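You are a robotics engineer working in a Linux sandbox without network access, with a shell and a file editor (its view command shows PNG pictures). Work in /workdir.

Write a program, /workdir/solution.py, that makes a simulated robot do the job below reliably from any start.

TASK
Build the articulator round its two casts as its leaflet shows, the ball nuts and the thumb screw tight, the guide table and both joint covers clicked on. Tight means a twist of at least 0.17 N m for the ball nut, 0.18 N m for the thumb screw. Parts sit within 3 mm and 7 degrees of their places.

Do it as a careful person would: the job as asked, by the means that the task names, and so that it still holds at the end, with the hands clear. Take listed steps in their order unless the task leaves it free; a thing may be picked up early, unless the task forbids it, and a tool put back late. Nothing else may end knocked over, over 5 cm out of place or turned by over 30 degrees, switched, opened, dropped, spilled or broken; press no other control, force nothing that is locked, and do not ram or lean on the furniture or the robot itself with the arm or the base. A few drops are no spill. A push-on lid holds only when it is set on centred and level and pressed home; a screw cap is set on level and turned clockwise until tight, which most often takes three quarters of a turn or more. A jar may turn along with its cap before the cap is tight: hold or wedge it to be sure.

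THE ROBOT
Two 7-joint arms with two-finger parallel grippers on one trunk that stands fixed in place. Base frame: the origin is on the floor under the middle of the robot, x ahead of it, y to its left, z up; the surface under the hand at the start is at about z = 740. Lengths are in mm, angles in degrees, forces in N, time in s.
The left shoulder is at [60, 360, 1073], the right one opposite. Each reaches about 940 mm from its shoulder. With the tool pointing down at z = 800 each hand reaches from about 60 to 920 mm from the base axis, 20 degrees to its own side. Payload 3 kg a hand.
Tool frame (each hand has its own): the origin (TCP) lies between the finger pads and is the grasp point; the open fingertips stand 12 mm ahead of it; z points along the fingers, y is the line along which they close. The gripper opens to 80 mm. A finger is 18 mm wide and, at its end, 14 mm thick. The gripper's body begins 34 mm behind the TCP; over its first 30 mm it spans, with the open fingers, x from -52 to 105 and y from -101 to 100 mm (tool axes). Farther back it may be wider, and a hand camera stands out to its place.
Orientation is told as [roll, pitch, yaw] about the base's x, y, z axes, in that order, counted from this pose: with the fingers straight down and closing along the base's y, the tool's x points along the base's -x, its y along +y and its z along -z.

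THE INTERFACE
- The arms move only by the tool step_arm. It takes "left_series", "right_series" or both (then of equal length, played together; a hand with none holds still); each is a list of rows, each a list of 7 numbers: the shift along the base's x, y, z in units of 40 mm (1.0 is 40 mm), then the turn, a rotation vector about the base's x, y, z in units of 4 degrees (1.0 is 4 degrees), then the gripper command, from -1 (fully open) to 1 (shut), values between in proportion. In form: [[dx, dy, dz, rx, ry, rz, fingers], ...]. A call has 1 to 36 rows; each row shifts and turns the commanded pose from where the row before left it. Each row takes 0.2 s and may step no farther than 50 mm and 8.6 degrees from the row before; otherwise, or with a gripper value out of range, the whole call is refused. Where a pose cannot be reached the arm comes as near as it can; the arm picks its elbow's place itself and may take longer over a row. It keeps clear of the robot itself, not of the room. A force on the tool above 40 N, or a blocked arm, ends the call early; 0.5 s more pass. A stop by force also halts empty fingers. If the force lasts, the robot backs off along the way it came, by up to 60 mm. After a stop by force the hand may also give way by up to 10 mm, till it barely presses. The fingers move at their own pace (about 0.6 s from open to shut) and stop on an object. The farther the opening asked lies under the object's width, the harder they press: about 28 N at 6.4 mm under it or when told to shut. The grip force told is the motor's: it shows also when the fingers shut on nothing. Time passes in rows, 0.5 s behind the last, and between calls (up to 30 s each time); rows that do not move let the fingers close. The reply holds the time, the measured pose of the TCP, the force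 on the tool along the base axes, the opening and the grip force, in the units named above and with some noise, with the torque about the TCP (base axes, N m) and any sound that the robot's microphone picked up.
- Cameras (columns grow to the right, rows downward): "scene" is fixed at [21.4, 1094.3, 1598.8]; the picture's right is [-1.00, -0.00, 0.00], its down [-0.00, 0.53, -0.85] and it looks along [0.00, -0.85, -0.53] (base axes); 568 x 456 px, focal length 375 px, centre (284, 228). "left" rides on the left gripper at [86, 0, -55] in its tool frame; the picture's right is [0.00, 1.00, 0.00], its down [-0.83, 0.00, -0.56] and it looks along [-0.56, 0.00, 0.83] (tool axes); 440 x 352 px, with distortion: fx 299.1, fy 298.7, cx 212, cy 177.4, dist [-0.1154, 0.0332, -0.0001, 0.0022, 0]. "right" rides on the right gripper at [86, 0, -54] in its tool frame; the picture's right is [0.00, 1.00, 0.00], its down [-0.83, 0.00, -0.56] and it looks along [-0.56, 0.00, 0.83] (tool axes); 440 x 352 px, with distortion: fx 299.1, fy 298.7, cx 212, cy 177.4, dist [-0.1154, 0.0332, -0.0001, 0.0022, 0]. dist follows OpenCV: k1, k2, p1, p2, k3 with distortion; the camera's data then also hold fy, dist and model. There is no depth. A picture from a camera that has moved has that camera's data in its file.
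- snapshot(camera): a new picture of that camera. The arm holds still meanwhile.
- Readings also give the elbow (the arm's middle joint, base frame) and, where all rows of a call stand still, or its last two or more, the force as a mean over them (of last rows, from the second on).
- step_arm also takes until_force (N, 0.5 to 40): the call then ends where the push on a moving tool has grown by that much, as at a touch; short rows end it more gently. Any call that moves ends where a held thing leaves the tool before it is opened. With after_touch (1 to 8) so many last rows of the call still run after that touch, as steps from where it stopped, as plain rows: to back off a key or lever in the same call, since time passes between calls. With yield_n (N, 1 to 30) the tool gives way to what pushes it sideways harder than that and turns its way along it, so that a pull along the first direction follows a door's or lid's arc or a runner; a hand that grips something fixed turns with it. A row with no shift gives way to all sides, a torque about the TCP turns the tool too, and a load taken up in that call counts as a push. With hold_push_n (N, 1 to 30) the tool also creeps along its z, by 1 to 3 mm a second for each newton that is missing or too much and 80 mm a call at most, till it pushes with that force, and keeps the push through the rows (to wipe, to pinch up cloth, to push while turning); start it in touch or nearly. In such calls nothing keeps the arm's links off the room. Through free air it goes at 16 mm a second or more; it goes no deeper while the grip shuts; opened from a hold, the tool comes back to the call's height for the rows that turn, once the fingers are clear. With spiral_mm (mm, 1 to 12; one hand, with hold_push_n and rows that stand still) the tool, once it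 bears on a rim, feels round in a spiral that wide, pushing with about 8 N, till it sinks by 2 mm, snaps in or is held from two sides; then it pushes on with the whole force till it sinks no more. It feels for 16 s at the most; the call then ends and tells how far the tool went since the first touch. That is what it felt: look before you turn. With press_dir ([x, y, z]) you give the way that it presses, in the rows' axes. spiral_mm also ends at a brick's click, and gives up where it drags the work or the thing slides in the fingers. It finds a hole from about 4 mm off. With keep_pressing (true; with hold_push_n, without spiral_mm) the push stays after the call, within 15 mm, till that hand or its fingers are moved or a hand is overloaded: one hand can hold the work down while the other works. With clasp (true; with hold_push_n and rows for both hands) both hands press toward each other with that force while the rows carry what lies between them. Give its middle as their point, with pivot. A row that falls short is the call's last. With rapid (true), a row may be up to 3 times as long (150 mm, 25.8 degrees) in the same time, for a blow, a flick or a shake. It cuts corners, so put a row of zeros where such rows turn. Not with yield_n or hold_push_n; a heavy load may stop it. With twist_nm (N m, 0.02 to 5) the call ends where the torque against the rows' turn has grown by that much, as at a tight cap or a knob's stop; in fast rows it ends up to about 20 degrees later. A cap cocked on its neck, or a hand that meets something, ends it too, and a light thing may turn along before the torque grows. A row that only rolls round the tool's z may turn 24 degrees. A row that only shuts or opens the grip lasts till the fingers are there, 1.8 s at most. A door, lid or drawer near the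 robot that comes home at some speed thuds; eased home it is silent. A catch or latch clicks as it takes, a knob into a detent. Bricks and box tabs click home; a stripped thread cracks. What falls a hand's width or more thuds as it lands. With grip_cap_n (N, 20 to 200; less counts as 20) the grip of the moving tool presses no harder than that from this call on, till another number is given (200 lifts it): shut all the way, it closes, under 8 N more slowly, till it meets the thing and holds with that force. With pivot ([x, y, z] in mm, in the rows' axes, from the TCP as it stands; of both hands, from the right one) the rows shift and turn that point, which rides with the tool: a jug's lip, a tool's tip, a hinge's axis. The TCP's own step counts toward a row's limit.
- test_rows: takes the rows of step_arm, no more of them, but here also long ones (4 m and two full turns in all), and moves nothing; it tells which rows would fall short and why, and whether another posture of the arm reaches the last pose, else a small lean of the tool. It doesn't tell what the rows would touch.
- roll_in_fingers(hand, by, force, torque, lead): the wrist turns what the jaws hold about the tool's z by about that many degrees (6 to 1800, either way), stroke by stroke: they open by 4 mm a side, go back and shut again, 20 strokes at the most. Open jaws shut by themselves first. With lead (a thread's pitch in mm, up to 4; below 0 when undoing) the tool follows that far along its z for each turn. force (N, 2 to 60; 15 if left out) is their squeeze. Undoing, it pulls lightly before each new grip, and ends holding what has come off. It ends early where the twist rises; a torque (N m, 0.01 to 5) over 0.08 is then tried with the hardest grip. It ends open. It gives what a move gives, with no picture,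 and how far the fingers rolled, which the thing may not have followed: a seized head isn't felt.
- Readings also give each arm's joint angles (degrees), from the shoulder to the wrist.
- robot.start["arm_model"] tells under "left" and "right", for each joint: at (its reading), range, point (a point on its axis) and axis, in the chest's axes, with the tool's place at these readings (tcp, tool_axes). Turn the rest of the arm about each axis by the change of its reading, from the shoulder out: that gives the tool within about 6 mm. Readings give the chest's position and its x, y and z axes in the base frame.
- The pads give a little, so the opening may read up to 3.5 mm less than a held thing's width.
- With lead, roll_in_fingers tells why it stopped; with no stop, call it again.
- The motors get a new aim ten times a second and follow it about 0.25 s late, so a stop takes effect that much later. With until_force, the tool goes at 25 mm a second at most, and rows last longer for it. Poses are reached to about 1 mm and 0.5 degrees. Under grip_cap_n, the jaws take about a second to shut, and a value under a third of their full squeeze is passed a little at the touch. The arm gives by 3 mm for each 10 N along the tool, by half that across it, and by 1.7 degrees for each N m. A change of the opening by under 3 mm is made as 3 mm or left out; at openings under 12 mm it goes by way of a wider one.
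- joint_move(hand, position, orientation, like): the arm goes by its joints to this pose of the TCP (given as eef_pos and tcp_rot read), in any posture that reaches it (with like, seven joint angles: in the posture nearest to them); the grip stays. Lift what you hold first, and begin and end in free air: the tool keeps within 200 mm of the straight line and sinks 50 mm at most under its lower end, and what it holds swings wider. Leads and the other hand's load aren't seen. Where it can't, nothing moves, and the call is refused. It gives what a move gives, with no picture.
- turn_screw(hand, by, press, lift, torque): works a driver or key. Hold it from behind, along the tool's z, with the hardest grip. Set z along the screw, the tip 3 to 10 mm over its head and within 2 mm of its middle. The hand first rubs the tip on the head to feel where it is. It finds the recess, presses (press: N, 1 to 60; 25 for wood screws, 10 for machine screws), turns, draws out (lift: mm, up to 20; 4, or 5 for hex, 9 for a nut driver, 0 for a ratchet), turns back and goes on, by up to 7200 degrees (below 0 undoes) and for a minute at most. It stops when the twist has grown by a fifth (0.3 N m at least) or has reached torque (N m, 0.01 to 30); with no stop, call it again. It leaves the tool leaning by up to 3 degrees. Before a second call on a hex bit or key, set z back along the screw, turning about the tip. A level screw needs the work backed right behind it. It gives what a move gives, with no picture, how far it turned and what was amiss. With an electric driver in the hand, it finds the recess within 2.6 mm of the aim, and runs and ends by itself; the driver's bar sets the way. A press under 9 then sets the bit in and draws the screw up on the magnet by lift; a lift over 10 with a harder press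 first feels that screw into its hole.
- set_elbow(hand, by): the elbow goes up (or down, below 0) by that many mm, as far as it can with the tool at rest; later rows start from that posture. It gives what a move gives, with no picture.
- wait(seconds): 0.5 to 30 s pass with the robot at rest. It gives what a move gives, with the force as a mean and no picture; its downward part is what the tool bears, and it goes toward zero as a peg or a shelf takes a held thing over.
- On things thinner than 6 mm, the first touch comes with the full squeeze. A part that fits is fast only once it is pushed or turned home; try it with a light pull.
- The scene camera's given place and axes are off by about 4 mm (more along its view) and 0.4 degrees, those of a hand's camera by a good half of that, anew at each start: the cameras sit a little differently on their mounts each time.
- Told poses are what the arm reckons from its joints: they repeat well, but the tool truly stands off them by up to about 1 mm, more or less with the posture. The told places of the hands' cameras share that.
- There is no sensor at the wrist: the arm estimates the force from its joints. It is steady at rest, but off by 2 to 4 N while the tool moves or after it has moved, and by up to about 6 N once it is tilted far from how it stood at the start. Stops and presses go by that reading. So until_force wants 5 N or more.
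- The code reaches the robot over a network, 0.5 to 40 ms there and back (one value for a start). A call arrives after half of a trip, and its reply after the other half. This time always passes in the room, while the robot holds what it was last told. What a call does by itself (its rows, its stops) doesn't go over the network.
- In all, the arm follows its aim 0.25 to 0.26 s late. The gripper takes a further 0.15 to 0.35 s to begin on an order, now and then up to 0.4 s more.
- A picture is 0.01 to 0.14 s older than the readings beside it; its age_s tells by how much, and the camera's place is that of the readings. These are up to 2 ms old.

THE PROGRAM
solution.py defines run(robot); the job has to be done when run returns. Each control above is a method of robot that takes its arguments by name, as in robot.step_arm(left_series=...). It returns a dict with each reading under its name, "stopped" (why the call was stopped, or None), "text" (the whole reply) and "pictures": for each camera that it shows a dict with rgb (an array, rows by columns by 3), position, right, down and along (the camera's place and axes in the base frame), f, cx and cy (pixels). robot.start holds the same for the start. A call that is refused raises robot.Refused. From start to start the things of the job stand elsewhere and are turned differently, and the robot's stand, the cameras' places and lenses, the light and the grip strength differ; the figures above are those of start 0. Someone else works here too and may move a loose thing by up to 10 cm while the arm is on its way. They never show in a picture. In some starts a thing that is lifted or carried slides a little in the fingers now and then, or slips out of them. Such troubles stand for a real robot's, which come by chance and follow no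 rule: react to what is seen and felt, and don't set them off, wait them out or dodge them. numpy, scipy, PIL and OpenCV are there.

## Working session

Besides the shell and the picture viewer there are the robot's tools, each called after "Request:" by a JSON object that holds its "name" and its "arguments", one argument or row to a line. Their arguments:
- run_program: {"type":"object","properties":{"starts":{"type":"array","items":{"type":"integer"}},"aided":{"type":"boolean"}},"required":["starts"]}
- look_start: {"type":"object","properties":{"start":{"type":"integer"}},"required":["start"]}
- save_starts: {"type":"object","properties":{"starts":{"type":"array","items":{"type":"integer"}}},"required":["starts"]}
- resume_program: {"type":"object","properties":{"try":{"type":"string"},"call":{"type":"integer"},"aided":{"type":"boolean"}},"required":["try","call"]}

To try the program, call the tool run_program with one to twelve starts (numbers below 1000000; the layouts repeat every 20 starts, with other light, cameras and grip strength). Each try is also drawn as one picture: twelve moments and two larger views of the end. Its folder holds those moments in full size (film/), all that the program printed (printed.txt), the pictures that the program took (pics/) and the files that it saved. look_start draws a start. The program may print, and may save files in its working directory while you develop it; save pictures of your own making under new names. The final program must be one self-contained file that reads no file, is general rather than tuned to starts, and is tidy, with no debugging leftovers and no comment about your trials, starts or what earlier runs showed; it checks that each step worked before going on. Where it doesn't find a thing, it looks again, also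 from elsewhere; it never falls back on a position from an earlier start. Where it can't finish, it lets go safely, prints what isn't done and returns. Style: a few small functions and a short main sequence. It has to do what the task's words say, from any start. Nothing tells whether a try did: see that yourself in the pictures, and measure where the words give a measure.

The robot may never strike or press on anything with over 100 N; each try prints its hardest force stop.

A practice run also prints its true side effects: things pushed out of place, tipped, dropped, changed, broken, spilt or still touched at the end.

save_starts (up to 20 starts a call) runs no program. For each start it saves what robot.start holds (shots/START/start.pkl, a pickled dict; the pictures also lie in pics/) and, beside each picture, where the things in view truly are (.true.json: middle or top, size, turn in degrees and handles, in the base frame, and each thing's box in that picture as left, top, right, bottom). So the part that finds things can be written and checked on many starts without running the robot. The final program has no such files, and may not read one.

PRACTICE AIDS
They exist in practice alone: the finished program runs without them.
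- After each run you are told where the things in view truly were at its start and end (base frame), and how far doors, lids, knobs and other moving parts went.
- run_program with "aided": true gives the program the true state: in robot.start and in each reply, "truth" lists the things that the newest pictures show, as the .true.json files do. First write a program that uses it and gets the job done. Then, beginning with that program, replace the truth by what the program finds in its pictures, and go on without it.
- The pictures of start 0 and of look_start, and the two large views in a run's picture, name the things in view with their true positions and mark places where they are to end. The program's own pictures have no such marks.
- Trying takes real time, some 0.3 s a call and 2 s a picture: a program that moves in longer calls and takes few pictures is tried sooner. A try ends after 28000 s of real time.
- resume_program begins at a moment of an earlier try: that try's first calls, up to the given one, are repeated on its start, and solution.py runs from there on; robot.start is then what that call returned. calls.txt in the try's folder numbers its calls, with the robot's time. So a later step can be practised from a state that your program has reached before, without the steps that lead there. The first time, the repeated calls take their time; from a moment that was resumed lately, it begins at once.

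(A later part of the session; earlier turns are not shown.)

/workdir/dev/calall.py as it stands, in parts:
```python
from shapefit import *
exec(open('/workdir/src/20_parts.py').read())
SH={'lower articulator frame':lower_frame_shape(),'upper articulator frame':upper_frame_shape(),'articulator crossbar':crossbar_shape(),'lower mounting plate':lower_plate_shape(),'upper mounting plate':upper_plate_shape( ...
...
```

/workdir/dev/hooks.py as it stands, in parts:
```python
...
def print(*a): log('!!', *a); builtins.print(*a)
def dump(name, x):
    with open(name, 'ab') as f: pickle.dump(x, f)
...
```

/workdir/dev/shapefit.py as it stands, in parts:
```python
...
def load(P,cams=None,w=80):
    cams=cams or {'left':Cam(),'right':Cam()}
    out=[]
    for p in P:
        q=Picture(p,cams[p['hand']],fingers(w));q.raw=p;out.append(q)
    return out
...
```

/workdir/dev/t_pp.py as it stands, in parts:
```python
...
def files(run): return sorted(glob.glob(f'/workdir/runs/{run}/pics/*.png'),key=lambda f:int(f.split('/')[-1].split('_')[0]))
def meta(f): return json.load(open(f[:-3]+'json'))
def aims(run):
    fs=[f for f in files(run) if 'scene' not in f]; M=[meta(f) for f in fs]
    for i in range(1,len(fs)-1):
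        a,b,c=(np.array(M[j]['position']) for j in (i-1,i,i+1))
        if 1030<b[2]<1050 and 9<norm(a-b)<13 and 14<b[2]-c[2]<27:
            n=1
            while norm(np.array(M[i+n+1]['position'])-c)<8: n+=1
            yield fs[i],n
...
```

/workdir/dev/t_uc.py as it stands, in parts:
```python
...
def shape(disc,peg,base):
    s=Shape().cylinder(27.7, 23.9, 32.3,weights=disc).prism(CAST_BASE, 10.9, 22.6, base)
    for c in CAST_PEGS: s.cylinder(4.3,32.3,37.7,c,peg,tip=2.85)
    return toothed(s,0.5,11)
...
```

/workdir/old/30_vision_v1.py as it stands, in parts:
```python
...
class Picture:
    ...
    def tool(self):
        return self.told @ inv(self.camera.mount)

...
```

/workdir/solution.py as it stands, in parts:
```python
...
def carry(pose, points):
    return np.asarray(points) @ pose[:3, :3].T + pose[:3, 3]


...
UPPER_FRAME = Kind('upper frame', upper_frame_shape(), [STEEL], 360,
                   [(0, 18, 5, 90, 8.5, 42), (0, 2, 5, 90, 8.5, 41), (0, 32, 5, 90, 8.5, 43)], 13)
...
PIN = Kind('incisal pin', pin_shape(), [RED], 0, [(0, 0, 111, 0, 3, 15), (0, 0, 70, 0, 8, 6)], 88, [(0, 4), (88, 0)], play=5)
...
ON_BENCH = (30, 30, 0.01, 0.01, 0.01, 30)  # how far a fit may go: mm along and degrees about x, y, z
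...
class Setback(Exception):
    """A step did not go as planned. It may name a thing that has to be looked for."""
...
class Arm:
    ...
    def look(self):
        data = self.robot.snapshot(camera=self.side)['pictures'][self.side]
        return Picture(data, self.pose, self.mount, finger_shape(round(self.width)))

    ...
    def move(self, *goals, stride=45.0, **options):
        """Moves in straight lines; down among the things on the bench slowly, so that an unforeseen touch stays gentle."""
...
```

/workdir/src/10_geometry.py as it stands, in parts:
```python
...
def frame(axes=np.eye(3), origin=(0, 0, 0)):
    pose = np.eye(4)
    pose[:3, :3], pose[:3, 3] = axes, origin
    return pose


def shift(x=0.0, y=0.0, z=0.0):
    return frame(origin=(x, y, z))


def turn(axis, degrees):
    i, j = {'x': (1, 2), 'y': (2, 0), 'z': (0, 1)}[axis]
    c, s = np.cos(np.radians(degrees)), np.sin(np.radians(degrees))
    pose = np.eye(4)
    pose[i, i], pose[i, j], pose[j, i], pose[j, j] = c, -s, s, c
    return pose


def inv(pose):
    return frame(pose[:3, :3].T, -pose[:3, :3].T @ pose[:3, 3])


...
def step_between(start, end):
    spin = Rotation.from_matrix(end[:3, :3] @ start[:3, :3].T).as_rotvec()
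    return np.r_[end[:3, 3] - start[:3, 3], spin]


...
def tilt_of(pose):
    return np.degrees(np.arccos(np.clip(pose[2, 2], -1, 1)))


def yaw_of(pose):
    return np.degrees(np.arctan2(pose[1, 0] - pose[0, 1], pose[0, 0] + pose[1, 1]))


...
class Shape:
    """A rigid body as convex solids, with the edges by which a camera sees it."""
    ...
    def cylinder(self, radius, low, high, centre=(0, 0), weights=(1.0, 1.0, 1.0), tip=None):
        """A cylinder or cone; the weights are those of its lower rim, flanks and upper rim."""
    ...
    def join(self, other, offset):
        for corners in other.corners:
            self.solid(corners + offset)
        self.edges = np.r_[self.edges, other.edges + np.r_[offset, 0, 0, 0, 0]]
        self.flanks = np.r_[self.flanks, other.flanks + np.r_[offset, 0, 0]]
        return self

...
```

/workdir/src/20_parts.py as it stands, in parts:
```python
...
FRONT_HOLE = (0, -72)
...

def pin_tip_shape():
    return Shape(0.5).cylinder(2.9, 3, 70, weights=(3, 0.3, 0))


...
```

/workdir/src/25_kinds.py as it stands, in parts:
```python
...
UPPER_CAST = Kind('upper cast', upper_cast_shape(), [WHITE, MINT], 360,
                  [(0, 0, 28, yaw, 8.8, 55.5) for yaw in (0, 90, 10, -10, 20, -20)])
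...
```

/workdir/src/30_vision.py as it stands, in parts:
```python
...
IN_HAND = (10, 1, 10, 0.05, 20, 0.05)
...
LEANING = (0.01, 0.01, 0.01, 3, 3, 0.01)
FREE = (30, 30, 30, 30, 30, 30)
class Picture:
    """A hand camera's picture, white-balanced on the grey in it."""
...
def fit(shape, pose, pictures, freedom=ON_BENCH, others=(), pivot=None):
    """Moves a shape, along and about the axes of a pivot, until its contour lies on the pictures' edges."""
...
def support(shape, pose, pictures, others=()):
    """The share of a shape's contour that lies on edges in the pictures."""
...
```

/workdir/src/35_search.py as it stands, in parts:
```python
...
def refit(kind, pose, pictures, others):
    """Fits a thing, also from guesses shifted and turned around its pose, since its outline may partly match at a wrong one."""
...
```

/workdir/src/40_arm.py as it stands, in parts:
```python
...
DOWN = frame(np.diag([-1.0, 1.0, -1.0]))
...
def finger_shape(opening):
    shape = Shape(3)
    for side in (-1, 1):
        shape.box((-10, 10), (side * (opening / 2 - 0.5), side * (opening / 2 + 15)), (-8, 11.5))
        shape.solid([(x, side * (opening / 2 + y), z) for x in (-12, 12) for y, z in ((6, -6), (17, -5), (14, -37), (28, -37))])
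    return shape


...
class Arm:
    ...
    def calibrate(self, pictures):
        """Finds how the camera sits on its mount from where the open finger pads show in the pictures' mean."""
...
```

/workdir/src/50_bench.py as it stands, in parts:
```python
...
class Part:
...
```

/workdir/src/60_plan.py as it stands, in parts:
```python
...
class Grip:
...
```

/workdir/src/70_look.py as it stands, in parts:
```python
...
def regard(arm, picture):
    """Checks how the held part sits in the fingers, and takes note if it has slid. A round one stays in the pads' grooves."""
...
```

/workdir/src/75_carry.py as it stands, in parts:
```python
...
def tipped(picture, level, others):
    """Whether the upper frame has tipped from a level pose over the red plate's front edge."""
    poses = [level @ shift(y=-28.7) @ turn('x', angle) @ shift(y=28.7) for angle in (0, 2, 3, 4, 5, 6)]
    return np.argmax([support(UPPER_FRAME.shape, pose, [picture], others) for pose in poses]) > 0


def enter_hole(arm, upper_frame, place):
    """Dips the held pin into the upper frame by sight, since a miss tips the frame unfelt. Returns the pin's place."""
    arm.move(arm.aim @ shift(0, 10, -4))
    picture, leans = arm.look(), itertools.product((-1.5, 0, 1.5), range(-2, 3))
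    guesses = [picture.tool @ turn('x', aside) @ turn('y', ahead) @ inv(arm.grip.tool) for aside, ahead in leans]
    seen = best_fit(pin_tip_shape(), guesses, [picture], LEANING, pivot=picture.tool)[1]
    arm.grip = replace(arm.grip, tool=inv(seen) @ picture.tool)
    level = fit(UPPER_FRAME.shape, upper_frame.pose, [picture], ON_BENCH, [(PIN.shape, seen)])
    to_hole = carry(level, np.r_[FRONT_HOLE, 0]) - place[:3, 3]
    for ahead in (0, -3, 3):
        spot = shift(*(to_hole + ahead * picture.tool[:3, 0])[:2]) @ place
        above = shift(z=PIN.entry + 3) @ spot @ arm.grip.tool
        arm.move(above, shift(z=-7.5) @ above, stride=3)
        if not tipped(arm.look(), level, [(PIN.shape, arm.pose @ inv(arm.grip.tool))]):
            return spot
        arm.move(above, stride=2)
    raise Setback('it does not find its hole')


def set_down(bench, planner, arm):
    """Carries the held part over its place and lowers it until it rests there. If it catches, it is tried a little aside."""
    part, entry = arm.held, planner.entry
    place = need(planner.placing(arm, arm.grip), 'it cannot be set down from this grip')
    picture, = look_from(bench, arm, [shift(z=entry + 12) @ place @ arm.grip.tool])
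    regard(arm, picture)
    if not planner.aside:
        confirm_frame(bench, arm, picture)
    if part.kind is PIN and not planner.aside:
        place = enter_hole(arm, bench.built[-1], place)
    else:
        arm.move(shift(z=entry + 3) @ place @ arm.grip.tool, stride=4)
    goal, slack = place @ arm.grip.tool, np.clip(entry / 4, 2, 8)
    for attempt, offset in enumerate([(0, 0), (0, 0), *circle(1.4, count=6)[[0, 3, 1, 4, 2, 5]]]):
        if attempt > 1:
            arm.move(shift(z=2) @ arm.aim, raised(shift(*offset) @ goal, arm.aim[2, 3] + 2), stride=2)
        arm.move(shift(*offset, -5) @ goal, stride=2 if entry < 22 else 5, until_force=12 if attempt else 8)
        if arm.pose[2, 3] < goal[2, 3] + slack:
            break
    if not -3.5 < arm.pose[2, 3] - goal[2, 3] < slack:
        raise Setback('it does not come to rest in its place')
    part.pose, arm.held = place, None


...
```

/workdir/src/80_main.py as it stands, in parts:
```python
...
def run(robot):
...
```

View /workdir/v/a.png

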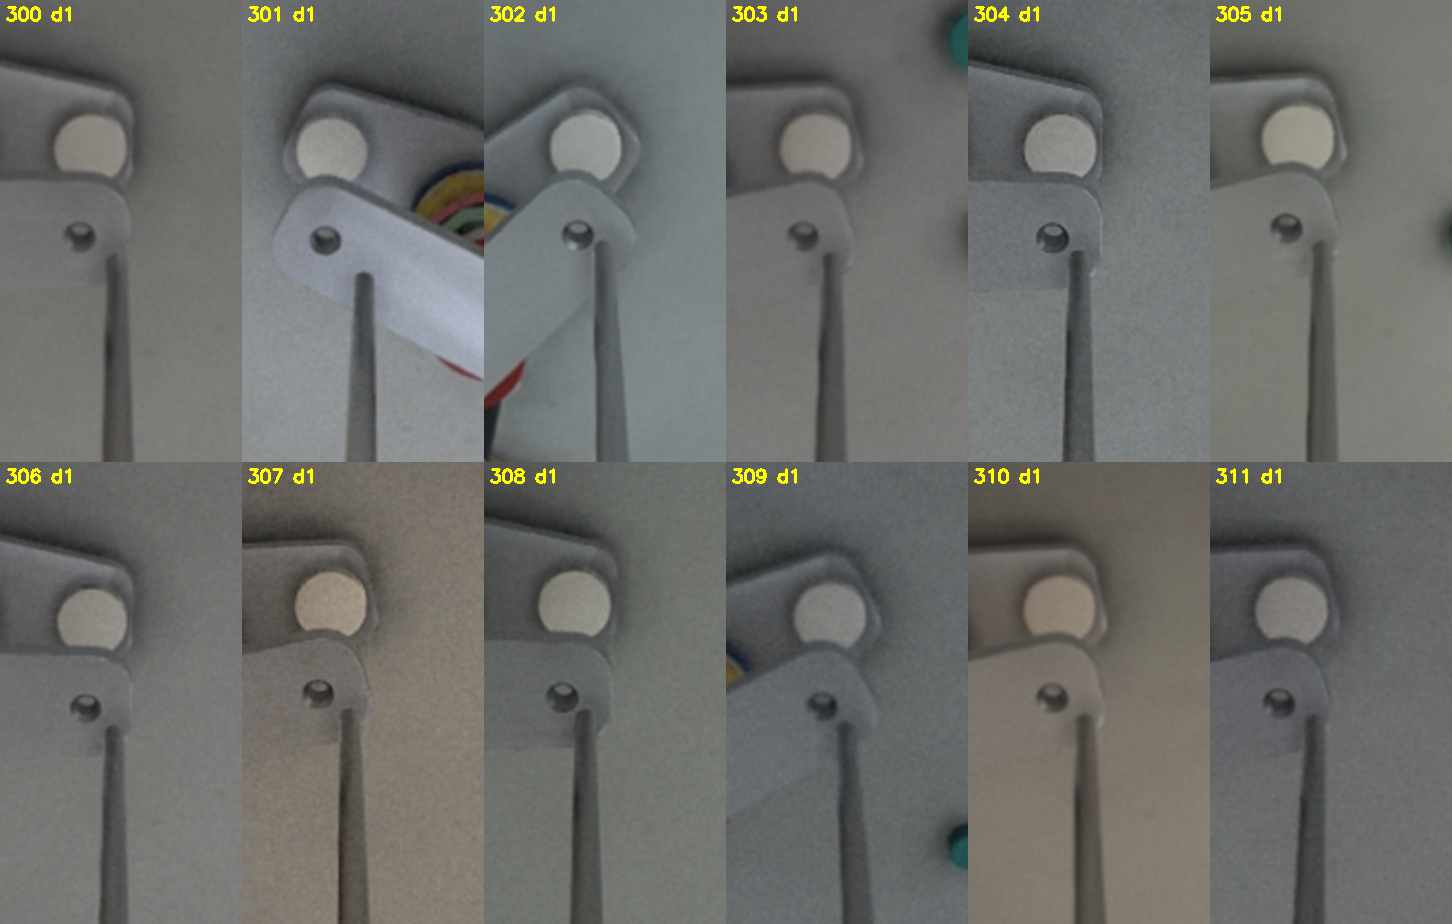

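Request:
{"name": "save_starts", "arguments": {
  "starts": [300,301,302,303,304,305,306,307,308,309,310,311]
}}

```text
shots/300: start.pkl, pics/000_scene.true.json, pics/000_right.true.json, pics/000_left.true.json
shots/301: start.pkl, pics/000_scene.true.json, pics/000_right.true.json, pics/000_left.true.json
shots/302: start.pkl, pics/000_scene.true.json, pics/000_right.true.json, pics/000_left.true.json
shots/303: start.pkl, pics/000_scene.true.json, pics/000_right.true.json, pics/000_left.true.json
shots/304: start.pkl, pics/000_scene.true.json, pics/000_right.true.json, pics/000_left.true.json
shots/305: start.pkl, pics/000_scene.true.json, pics/000_right.true.json, pics/000_left.true.json
shots/306: start.pkl, pics/000_scene.true.json, pics/000_right.true.json, pics/000_left.true.json
shots/307: start.pkl, pics/000_scene.true.json, pics/000_right.true.json, pics/000_left.true.json
shots/308: start.pkl, pics/000_scene.true.json, pics/000_right.true.json, pics/000_left.true.json
shots/309: start.pkl, pics/000_scene.true.json, pics/000_right.true.json, pics/000_left.true.json
shots/310: start.pkl, pics/000_scene.true.json, pics/000_right.true.json, pics/000_left.true.json
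shots/311: start.pkl, pics/000_scene.true.json, pics/000_right.true.json, pics/000_left.true.json
```

```bash
cd /workdir && cat > dev/t_pq.py <<'E'
"""Replays the pin's lean fit on runs without logs."""
import sys,glob,json,pickle,os
sys.path.insert(0,'/workdir/dev')
from t_pp import files,meta,aims
for _f in sorted(glob.glob('/workdir/src/*.py')): exec(compile(open(_f).read(),_f,'exec'))
np.set_printoptions(suppress=True,precision=1,linewidth=220)
class R: pass
def pin_picture(run):
    cache=f'/workdir/v/pin_{run}.pkl'
    f=list(aims(run))[-1][0]; side=f.split('_')[-1][:-4]
    r=R(); r.start=pickle.load(open(f'/workdir/shots/{run.split("start")[1]}/start.pkl','rb')); arm=Arm(r,side); told=arm.mount
    def pic(f,w):
        d=meta(f); d['rgb']=cv2.imread(f)[...,::-1]
        cam=frame(Rotation.from_matrix(np.c_[d['right'],d['down'],d['along']]).as_matrix(),d['position'])
        return Picture(d,cam@inv(told),arm.mount,finger_shape(w))
    if os.path.exists(cache): arm.mount=pickle.load(open(cache,'rb'))
    else:
        arm.calibrate([pic(g,80) for g in files(run) if side in g and '/000_' not in g][:9]); pickle.dump(arm.mount,open(cache,'wb'))
    return pic(f,15)
GRIP=shift(z=111)@DOWN@shift(z=-3)
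if __name__=='__main__':
  for r in sorted(glob.glob('/workdir/runs/046_*')):
    p=pin_picture(r.split('/')[-1]); sh=pin_tip_shape()
    guesses=[p.tool@turn('x',a)@turn('y',b)@inv(GRIP) for a,b in itertools.product((-1.5,0,1.5),range(-2,3))]
    fits=[fit(sh,g,[p],LEANING,pivot=p.tool) for g in guesses]; S=[support(sh,q,[p]) for q in fits]
    opts={}
    for q,s in zip(fits,S): 
        t=(inv(p.tool)@q)[:2,3]; k=round(t[0]); opts[k]=max(opts.get(k,(0,)),(s,*t))
    print(r[-3:],' | '.join(f'{s:.2f} ({x:.1f},{y:.1f})' for s,x,y in sorted(opts.values(),reverse=True)))
E
OMP_NUM_THREADS=1 python3 dev/t_pq.py
```

```text
300 0.63 (1.6,-0.1) | 0.62 (1.5,-0.2) | 0.56 (-6.5,0.0) | 0.55 (-1.6,-0.0) | 0.55 (-1.5,-0.0) | 0.21 (-5.1,3.4) | 0.20 (-6.4,3.3) | 0.18 (3.5,-2.9) | 0.15 (3.2,3.1)
301 0.81 (-5.1,1.9) | 0.31 (-1.5,1.9) | 0.27 (2.1,1.9) | 0.26 (2.8,-4.3) | 0.24 (4.2,2.4) | 0.23 (4.8,1.6) | 0.19 (-4.2,-3.5) | 0.11 (-2.1,-2.9)
302 0.59 (4.4,-2.1) | 0.51 (-4.6,-1.7) | 0.50 (-4.2,-1.7) | 0.48 (-1.8,-1.8) | 0.47 (0.6,-1.9) | 0.46 (0.0,-1.8) | 0.15 (-2.7,1.8) | 0.13 (6.0,1.8) | 0.12 (2.2,2.8)
303 0.58 (2.4,-0.8) | 0.55 (-3.3,-1.1) | 0.54 (-4.0,-1.1) | 0.50 (1.4,-0.9) | 0.22 (-1.6,1.8) | 0.21 (-4.8,2.1) | 0.20 (3.2,2.0)
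304 0.65 (2.8,-0.7) | 0.61 (-3.0,-0.6) | 0.60 (-1.1,-0.6) | 0.58 (-5.9,-0.6) | 0.57 (-0.1,-0.6) | 0.29 (-3.8,2.7) | 0.26 (4.0,2.3) | 0.23 (0.8,3.0)
305 0.65 (3.2,-0.4) | 0.57 (-3.8,-0.4) | 0.57 (-4.6,-0.5) | 0.57 (-3.5,-0.4) | 0.54 (0.5,-0.3) | 0.54 (0.5,-0.3) | 0.21 (-1.5,2.8)
306 0.68 (-0.1,-0.1) | 0.60 (-5.2,0.0) | 0.58 (-3.4,0.0) | 0.31 (5.7,0.5) | 0.28 (3.7,0.6) | 0.25 (-5.5,3.3)
307 0.64 (1.9,-2.3) | 0.62 (-3.9,-2.3) | 0.61 (-1.1,-2.3) | 0.26 (6.6,-0.3) | 0.25 (3.0,1.4) | 0.23 (0.3,3.8)
308 0.63 (2.4,-2.4) | 0.55 (-5.1,-2.4) | 0.53 (-4.3,-2.4) | 0.42 (-1.2,-2.6) | 0.29 (2.5,2.0) | 0.29 (-2.8,4.3) | 0.28 (4.4,1.9)
309 0.57 (1.0,-3.2) | 0.50 (-4.8,-2.8) | 0.48 (-2.6,-2.8) | 0.47 (-1.7,-2.8) | 0.35 (5.3,-3.5) | 0.23 (-0.7,0.4) | 0.22 (-4.4,3.1) | 0.15 (3.4,-0.4)
310 0.72 (1.7,-0.8) | 0.56 (-1.7,-0.7) | 0.56 (-4.1,-0.6) | 0.53 (-0.7,-0.7) | 0.22 (-2.6,2.9) | 0.20 (2.7,1.7) | 0.16 (0.9,2.9)
311 0.71 (1.6,0.1) | 0.60 (-1.3,-0.1) | 0.59 (-6.0,-0.2) | 0.36 (5.4,0.7) | 0.22 (-3.6,3.0) | 0.20 (2.8,-2.7) | 0.15 (0.7,-1.7) | 0.15 (-2.6,-2.1)
```

```bash
cd /workdir && cat > dev/t_pr.py <<'E'
exec(open('/workdir/dev/t_pq.py').read().split("if __name__")[0])
for r in sorted(glob.glob('/workdir/runs/046_*')):
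    p=pin_picture(r.split('/')[-1]); sh=pin_tip_shape()
    guesses=[p.tool@turn('x',a)@turn('y',b)@inv(GRIP) for a,b in itertools.product((-1.5,0,1.5),range(-2,3))]
    fits=[fit(sh,g,[p],LEANING,pivot=p.tool) for g in guesses]
    for name,beyond in (('a',Shape(0.25).cylinder(2.9,-9,0,weights=(0,1,0))),):
        S=[support(sh,q,[p])-0.5*support(beyond,q,[p]) for q in fits]
        opts={}
        for q,s in zip(fits,S): 
            t=(inv(p.tool)@q)[:2,3]; k=round(t[0]/2); opts[k]=max(opts.get(k,(-9,)),(s,*t,support(beyond,q,[p])))
        print(r[-3:],name,' | '.join(f'{s:.2f} ({x:.1f},{y:.1f}) b{b:.2f}' for s,x,y,b in sorted(opts.values(),reverse=True)[:4]))
E
OMP_NUM_THREADS=1 python3 dev/t_pr.py
```

```text
300 a 0.54 (1.6,-0.1) b0.18 | 0.41 (0.7,0.1) b0.23 | 0.32 (-1.5,-0.0) b0.46 | 0.27 (-6.5,0.0) b0.57
301 a 0.77 (-5.1,1.9) b0.08 | 0.29 (-1.5,1.9) b0.04 | 0.26 (2.1,1.9) b0.03 | 0.23 (4.2,2.4) b0.03
302 a 0.44 (4.4,-2.1) b0.31 | 0.32 (0.6,-1.9) b0.30 | 0.31 (-1.8,-1.8) b0.34 | 0.31 (-4.2,-1.7) b0.38
303 a 0.53 (2.4,-0.8) b0.10 | 0.37 (-3.0,-1.1) b0.33 | 0.37 (-3.3,-1.1) b0.35 | 0.18 (3.2,2.0) b0.05
304 a 0.52 (2.8,-0.7) b0.26 | 0.43 (-0.1,-0.6) b0.27 | 0.43 (-1.1,-0.6) b0.35 | 0.28 (-5.9,-0.6) b0.62
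305 a 0.60 (3.2,-0.4) b0.09 | 0.34 (1.0,-0.3) b0.38 | 0.32 (-3.8,-0.4) b0.52 | 0.10 (-1.6,2.9) b0.22
306 a 0.65 (-0.1,-0.1) b0.07 | 0.37 (-2.8,0.0) b0.39 | 0.34 (-3.4,0.0) b0.48 | 0.30 (-5.2,0.0) b0.60
307 a 0.55 (1.9,-2.3) b0.17 | 0.45 (-1.1,-2.3) b0.33 | 0.38 (-3.6,-2.3) b0.47 | 0.18 (3.0,1.4) b0.13
308 a 0.54 (2.4,-2.4) b0.19 | 0.44 (-5.1,-2.4) b0.24 | 0.43 (-4.8,-2.4) b0.23 | 0.28 (-1.2,-2.6) b0.29
309 a 0.47 (1.0,-3.2) b0.19 | 0.33 (-1.7,-2.8) b0.27 | 0.30 (-4.8,-2.8) b0.40 | 0.28 (5.3,-3.5) b0.14
310 a 0.68 (1.7,-0.8) b0.08 | 0.34 (-0.7,-0.7) b0.38 | 0.32 (-1.7,-0.7) b0.49 | 0.26 (-4.1,-0.6) b0.59
311 a 0.62 (1.6,0.0) b0.18 | 0.38 (-0.7,-0.1) b0.44 | 0.34 (-1.3,-0.1) b0.53 | 0.29 (5.4,0.7) b0.14
```

```bash
cd /workdir && cat dev/ed.py && python3 - <<'E'
p='src/75_carry.py'; s=open(p).read()
a=s.index('def enter_hole'); b=s.index('def set_down')
s=s[:a]+'''def sight_pin(arm, picture):
    """The held pin's pose, as it leans in the fingers: its shaft shows up to its tip and not beyond."""
    shaft, beyond = pin_shaft_shape(3, 70, rim=3), pin_shaft_shape(-9, 0, rim=0)
    guesses = [picture.tool @ turn('x', aside) @ turn('y', ahead) @ inv(arm.grip.tool)
               for aside, ahead in itertools.product((-1.5, 0, 1.5), range(-2, 3))]
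    return max((fit(shaft, guess, [picture], LEANING, pivot=picture.tool) for guess in guesses),
               key=lambda pose: support(shaft, pose, [picture]) - 0.3 * support(beyond, pose, [picture]))


def enter_hole(arm, upper_frame, place):
    """Dips the held pin into the upper frame by sight, since a miss tips the frame unfelt. Returns the pin's place."""
    arm.move(arm.aim @ shift(0, 10, -4))
    picture = arm.look()
    seen = sight_pin(arm, picture)
    level = fit(UPPER_FRAME.shape, upper_frame.pose, [picture], ON_BENCH, [(PIN.shape, seen)])
    place = shift(*(carry(level, np.r_[FRONT_HOLE, 0]) - place[:3, 3])[:2]) @ place
    for lean in (0, -2, 2):
        arm.grip = replace(arm.grip, tool=inv(seen) @ picture.tool @ turn('y', lean))
        above = shift(z=PIN.entry + 3) @ place @ arm.grip.tool
        arm.move(above, shift(z=-7.5) @ above, stride=3)
        if not tipped(arm.look(), level, [(PIN.shape, arm.pose @ inv(arm.grip.tool))]):
            return place
        arm.move(above, stride=2)
    raise Setback('it does not find its hole')


'''+s[b:]
open(p,'w').write(s)
p='src/20_parts.py'; s=open(p).read()
old='''def pin_tip_shape():
    return Shape(0.5).cylinder(2.9, 3, 70, weights=(3, 0.3, 0))
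'''
assert old in s
s=s.replace(old,'''def pin_shaft_shape(low, high, rim):
    return Shape(0.5).cylinder(2.9, low, high, weights=(rim, 0.3, 0))
''')
open(p,'w').write(s)
E
cat > dev/t_ps.py <<'E'
exec(open('/workdir/dev/t_pq.py').read().split("if __name__")[0])
for r in sorted(glob.glob('/workdir/runs/046_*')):
    p=pin_picture(r.split('/')[-1]); a=R(); a.grip=R(); a.grip.tool=GRIP; q=sight_pin(a,p)
    print(r[-3:],(inv(p.tool)@q)[:3,3],'%.2f %.2f'%(support(pin_shaft_shape(-9,0,0),q,[p]),support(pin_shaft_shape(-9,0,0),q@shift(z=10),[p])))
E
OMP_NUM_THREADS=1 python3 dev/t_ps.py
```

```text
def sub(f,a,b):
    p='/workdir/'+f; s=open(p).read(); assert s.count(a)==1,(f,a,s.count(a)); open(p,'w').write(s.replace(a,b))
def between(f,a,b,new):
    p='/workdir/'+f; s=open(p).read(); i=s.index(a); j=s.index(b,i) if b else len(s); open(p,'w').write(s[:i]+new+s[j:])
def add(f,new): open('/workdir/'+f,'a').write(new)
300 [  1.6  -0.1 114. ] 0.08 0.25
301 [ -5.1   1.9 113.9] 0.04 0.26
302 [  4.4  -2.1 113.9] 0.13 0.12
303 [  2.4  -0.8 114. ] 0.04 0.15
304 [  2.8  -0.7 114. ] 0.11 0.17
305 [  3.2  -0.4 114. ] 0.04 0.23
306 [ -0.1  -0.1 114. ] 0.03 0.23
307 [  1.9  -2.3 114. ] 0.07 0.20
308 [  2.4  -2.4 113.9] 0.08 0.14
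309 [  1.   -3.2 114. ] 0.08 0.14
310 [  1.7  -0.8 114. ] 0.04 0.22
311 [  1.6   0.  114. ] 0.08 0.26
```

```bash
cd /workdir && sed -i 's/ - 0.3 \* support(beyond/ - support(beyond/' src/75_carry.py && OMP_NUM_THREADS=1 python3 dev/t_ps.py | cut -c1-28 | paste - - - - && python3 - <<'E'
import glob,json,numpy as np
run='/workdir/runs/046_start304'
T={int(l.split()[0]):l.split()[1] for l in open(run+'/calls.txt')}
fs=sorted(glob.glob(run+'/pics/*.png'),key=lambda f:int(f.split('/')[-1].split('_')[0]))
print(' ; '.join(f"{f.split('/')[-1][:-4]} {np.round(json.load(open(f[:-3]+'json'))['position']).astype(int).tolist()}" for f in fs[46:82]))
E
```

```text
300 [  1.6  -0.1 114. ] 0.07	301 [ -5.1   1.9 113.9] 0.04	302 [  4.4  -2.1 113.9] 0.13	303 [  2.4  -0.8 114. ] 0.04
304 [  2.8  -0.7 114. ] 0.11	305 [  3.2  -0.4 114. ] 0.04	306 [ -0.1  -0.1 114. ] 0.03	307 [  1.9  -2.3 114. ] 0.07
308 [  2.4  -2.4 113.9] 0.08	309 [  1.   -3.2 114. ] 0.08	310 [  1.7  -0.8 114. ] 0.04	311 [  1.6   0.  114. ] 0.08
141_left [515, -56, 884] ; 148_left [515, -96, 985] ; 151_left [558, 28, 985] ; 156_right [516, -10, 986] ; 158_right [561, -133, 985] ; 160_right [489, -282, 897] ; 162_right [488, -284, 833] ; 165_right [488, -284, 832] ; 167_right [505, -45, 916] ; 187_right [339, -284, 869] ; 208_right [368, -280, 1055] ; 210_right [368, -129, 1056] ; 212_right [601, -130, 1054] ; 215_right [600, -281, 1054] ; 217_right [514, -10, 985] ; 219_right [560, -133, 985] ; 223_left [513, -95, 984] ; 225_left [558, 28, 985] ; 227_left [305, -170, 901] ; 229_left [304, -171, 836] ; 232_left [305, -171, 836] ; 234_left [594, 34, 914] ; 241_left [560, 28, 984] ; 243_left [514, -95, 984] ; 246_left [532, -228, 873] ; 248_left [531, -228, 808] ; 250_left [531, -228, 808] ; 252_left [572, 31, 924] ; 260_left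 [560, 28, 986] ; 263_left [515, -95, 986] ; 266_right [516, -10, 988] ; 269_right [561, -132, 988] ; 272_right [628, -294, 951] ; 274_right [628, -294, 885] ; 276_right [627, -293, 886] ; 278_right [625, -83, 974]
```

```bash
cd /workdir && python3 - <<'E'
import glob,cv2,numpy as np
run='/workdir/runs/046_start304/pics/'
ims=[]
for n in ('162_right','165_right','167_right','187_right','210_right','229_left'):
    im=cv2.imread(run+n+'.png'); cv2.putText(im,n,(5,20),0,0.7,(0,255,255),2); ims.append(im)
cv2.imwrite('/workdir/v/a.png',np.vstack([np.hstack(ims[:3]),np.hstack(ims[3:])]))
E
sed -n 165,208p runs/046_start304/calls.txt | awk '{printf "%s:%s ",$1,$2}'
```

```text
165:341.4 166:342.5 167:344.6 168:345.8 169:347.9 170:349.0 171:351.1 172:352.4 173:354.5 174:355.6 175:356.3 176:357.5 177:359.2 178:363.5 179:363.6 180:365.3 181:365.3 182:368.1 183:368.1 184:369.8 185:369.9 186:377.2 187:377.2 188:380.8 189:380.8 190:401.2 191:407.6 192:407.6 193:411.2 194:411.2 195:415.4 196:415.4 197:420.6 198:420.6 199:423.1 200:423.1 201:426.9 202:426.9 203:428.8 204:431.2 205:431.9 206:433.4 207:435.1 208:437.4 
```

View /workdir/v/a.png

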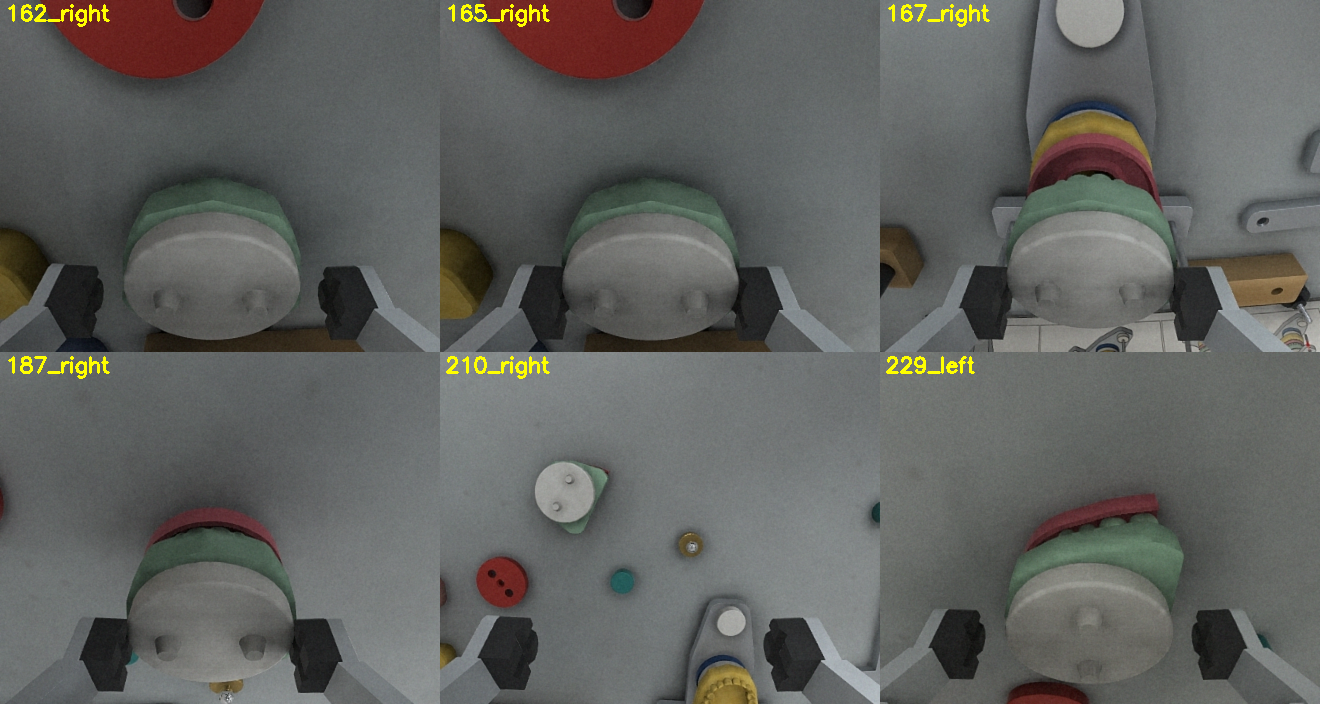

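```bash
cd /workdir; cat > dev/t_u4.py <<'E'
exec(open('/workdir/dev/t_pq.py').read().split("def pin_picture")[0])
run='046_start304'; side='right'
r=R(); r.start=pickle.load(open('/workdir/shots/304/start.pkl','rb')); arm=Arm(r,side); told=arm.mount; arm.mount=pickle.load(open(f'/workdir/v/pin_{run}.pkl','rb'))
def pic(n,w):
    f=f'/workdir/runs/{run}/pics/{n}_{side}.png'; d=meta(f); d['rgb']=cv2.imread(f)[...,::-1]
    cam=frame(Rotation.from_matrix(np.c_[d['right'],d['down'],d['along']]).as_matrix(),d['position'])
    return Picture(d,cam@inv(told),arm.mount,finger_shape(w))
def fmt(P): return f'{P[:3,3]} yaw {yaw_of(P):.1f} tilt {tilt_of(P):.1f}'
def d6(a,b): d=step_between(a,b); return np.r_[d[:3],np.degrees(d[3:])]
p0,p1,p2,p3=pic(160,75),pic(165,55),pic(167,55),pic(187,55); K=UPPER_CAST
g=shift(571,-293,740)@turn('z',-97); g=shift(*(np.array([571,-293,0])-carry(g,K.shape.middle))*(1,1,0))@g
pose=refit(K,g,[p1],[]); print('on bench',fmt(pose),support(K.shape,pose,[p1]), 'free',fmt(fit(K.shape,pose,[p0,p1],FREE)))
arm.held=Part(K); arm.grip=Grip(inv(pose)@p1.tool,55.5,0,0); g0=arm.grip; print('grip',g0.tool[:3,3])
for p in (p2,p3):
    print('tool',p.tool[:3,3],'tilt %.1f'%tilt_of(p.tool@DOWN),'expected support %.2f'%support(K.shape,p.tool@inv(arm.grip.tool),[p]))
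    regard(arm,p); print('  regard ->',d6(inv(g0.tool),inv(arm.grip.tool)),'%.2f'%support(K.shape,p.tool@inv(arm.grip.tool),[p]),fmt(p.tool@inv(arm.grip.tool)))
    res={}
    for tip in range(-24,25,4):
        for x,z in itertools.product((-4,0,4),(-3,0,3,6)):
            q=fit(K.shape,p.tool@turn('y',tip)@shift(x,0,z)@inv(g0.tool),[p],IN_HAND,pivot=p.tool); d=d6(inv(g0.tool),inv(p.tool)@q); k=round(d[4]/3)
            if support(K.shape,q,[p])>res.get(k,(0,))[0]: res[k]=(support(K.shape,q,[p]),d)
    for s,d in sorted(res.values(),key=lambda r:-r[0])[:4]: print('    %.2f'%s,d)
E
OMP_NUM_THREADS=1 python3 dev/t_u4.py; cat runs/0{3[7-9],4*}_*/printed.txt | grep -v "is built" | sed 's/stopped in row.*left the tool.*/slipped/' | sort | uniq -c | sort -rn | head -30
```

```text
on bench [ 571.2 -293.5  740. ] yaw -96.5 tilt 0.0 0.5055288250874362 free [ 572.6 -293.3  739.6] yaw -95.9 tilt 1.3
grip [ 0.   1.4 36.7]
tool [589.5 -51.7 859.8] tilt 0.2 expected support 0.26
  regard -> [-0.1  0.   3.3  0.   1.9  0. ] 0.35 [588.3 -51.7 819.8] yaw -94.0 tilt 1.8
    0.44 [-1.5 -0.1  4.6 -0.   1.9 -0. ]
    0.36 [-4.8 -0.4  4.5  0.  -2.3 -0. ]
    0.34 [ 0.6 -0.   2.6 -0.   6.4 -0. ]
    0.33 [ 4.   0.   6.4  0.  11.   0. ]
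tool [ 380.7 -209.6  813.1] tilt 0.2 expected support 0.40
  regard -> [-0.1  0.   3.3  0.   1.9  0. ] 0.40 [ 380.  -210.6  773.1] yaw -29.6 tilt 1.8
    0.49 [-1.8 -0.1  4.2 -0.   1.2 -0. ]
    0.45 [-1.5 -0.   4.7 -0.   2.   0. ]
    0.40 [ 2.7 -0.2  4.   0.  10.3  0. ]
    0.35 [-0.1 -0.   2.6  0.   5.4 -0. ]
      7 Incisal pin: no hand can get at it.
      7 Guide table: it has not clicked.
      6 Upper frame: no hand can get at it.
      5 Guide table: the guide table is not where it lay.
      4 Joint cover: it has not clicked.
      4 Guide table: stopped in row 2 (right hand): the force on the tool passed its limit at 40 N (the readings are from after the stop); the commanded pose is now the measured one.
      3 Upper frame: it does not come to rest in its place.
      3 Upper cast: it does not come to rest in its place.
      3 Pillar: slipped
      3 Joint cover: the joint cover is not where it lay.
      3 Incisal pin: slipped
      3 Incisal pin: it does not sit in its place.
      3 Blue plate: the blue plate is not where it lay.
      3 Ball nut: slipped
      2 Wax bite: slipped
      2 Wax bite: it does not sit in its place.
      2 Upper cast: the upper cast is not where it lay.
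      2 Stopped: gave up on the incisal pin.
      2 Setting the incisal pin down: it does not come to rest in its place.
      2 Not done: incisal pin, thumb screw, joint cover, joint cover.
      2 Joint cover: a move was refused (row 5 steps farther than a row can; nothing moved).
      2 Incisal pin: the hand met something on its way.
      2 Incisal pin: it does not come to rest in its place.
      2 Crossbar: the crossbar is not where it lay.
      2 Crossbar: it does not come to rest in its place.
      2 Ball nut: the ball nut is not where it lay.
      2 Ball nut: it does not come to rest in its place.
      1 Wax bite: the wax bite is not where it lay.
      1 Wax bite: it does not come to rest in its place.
      1 Upper frame: the upper frame is not where it lay.
```

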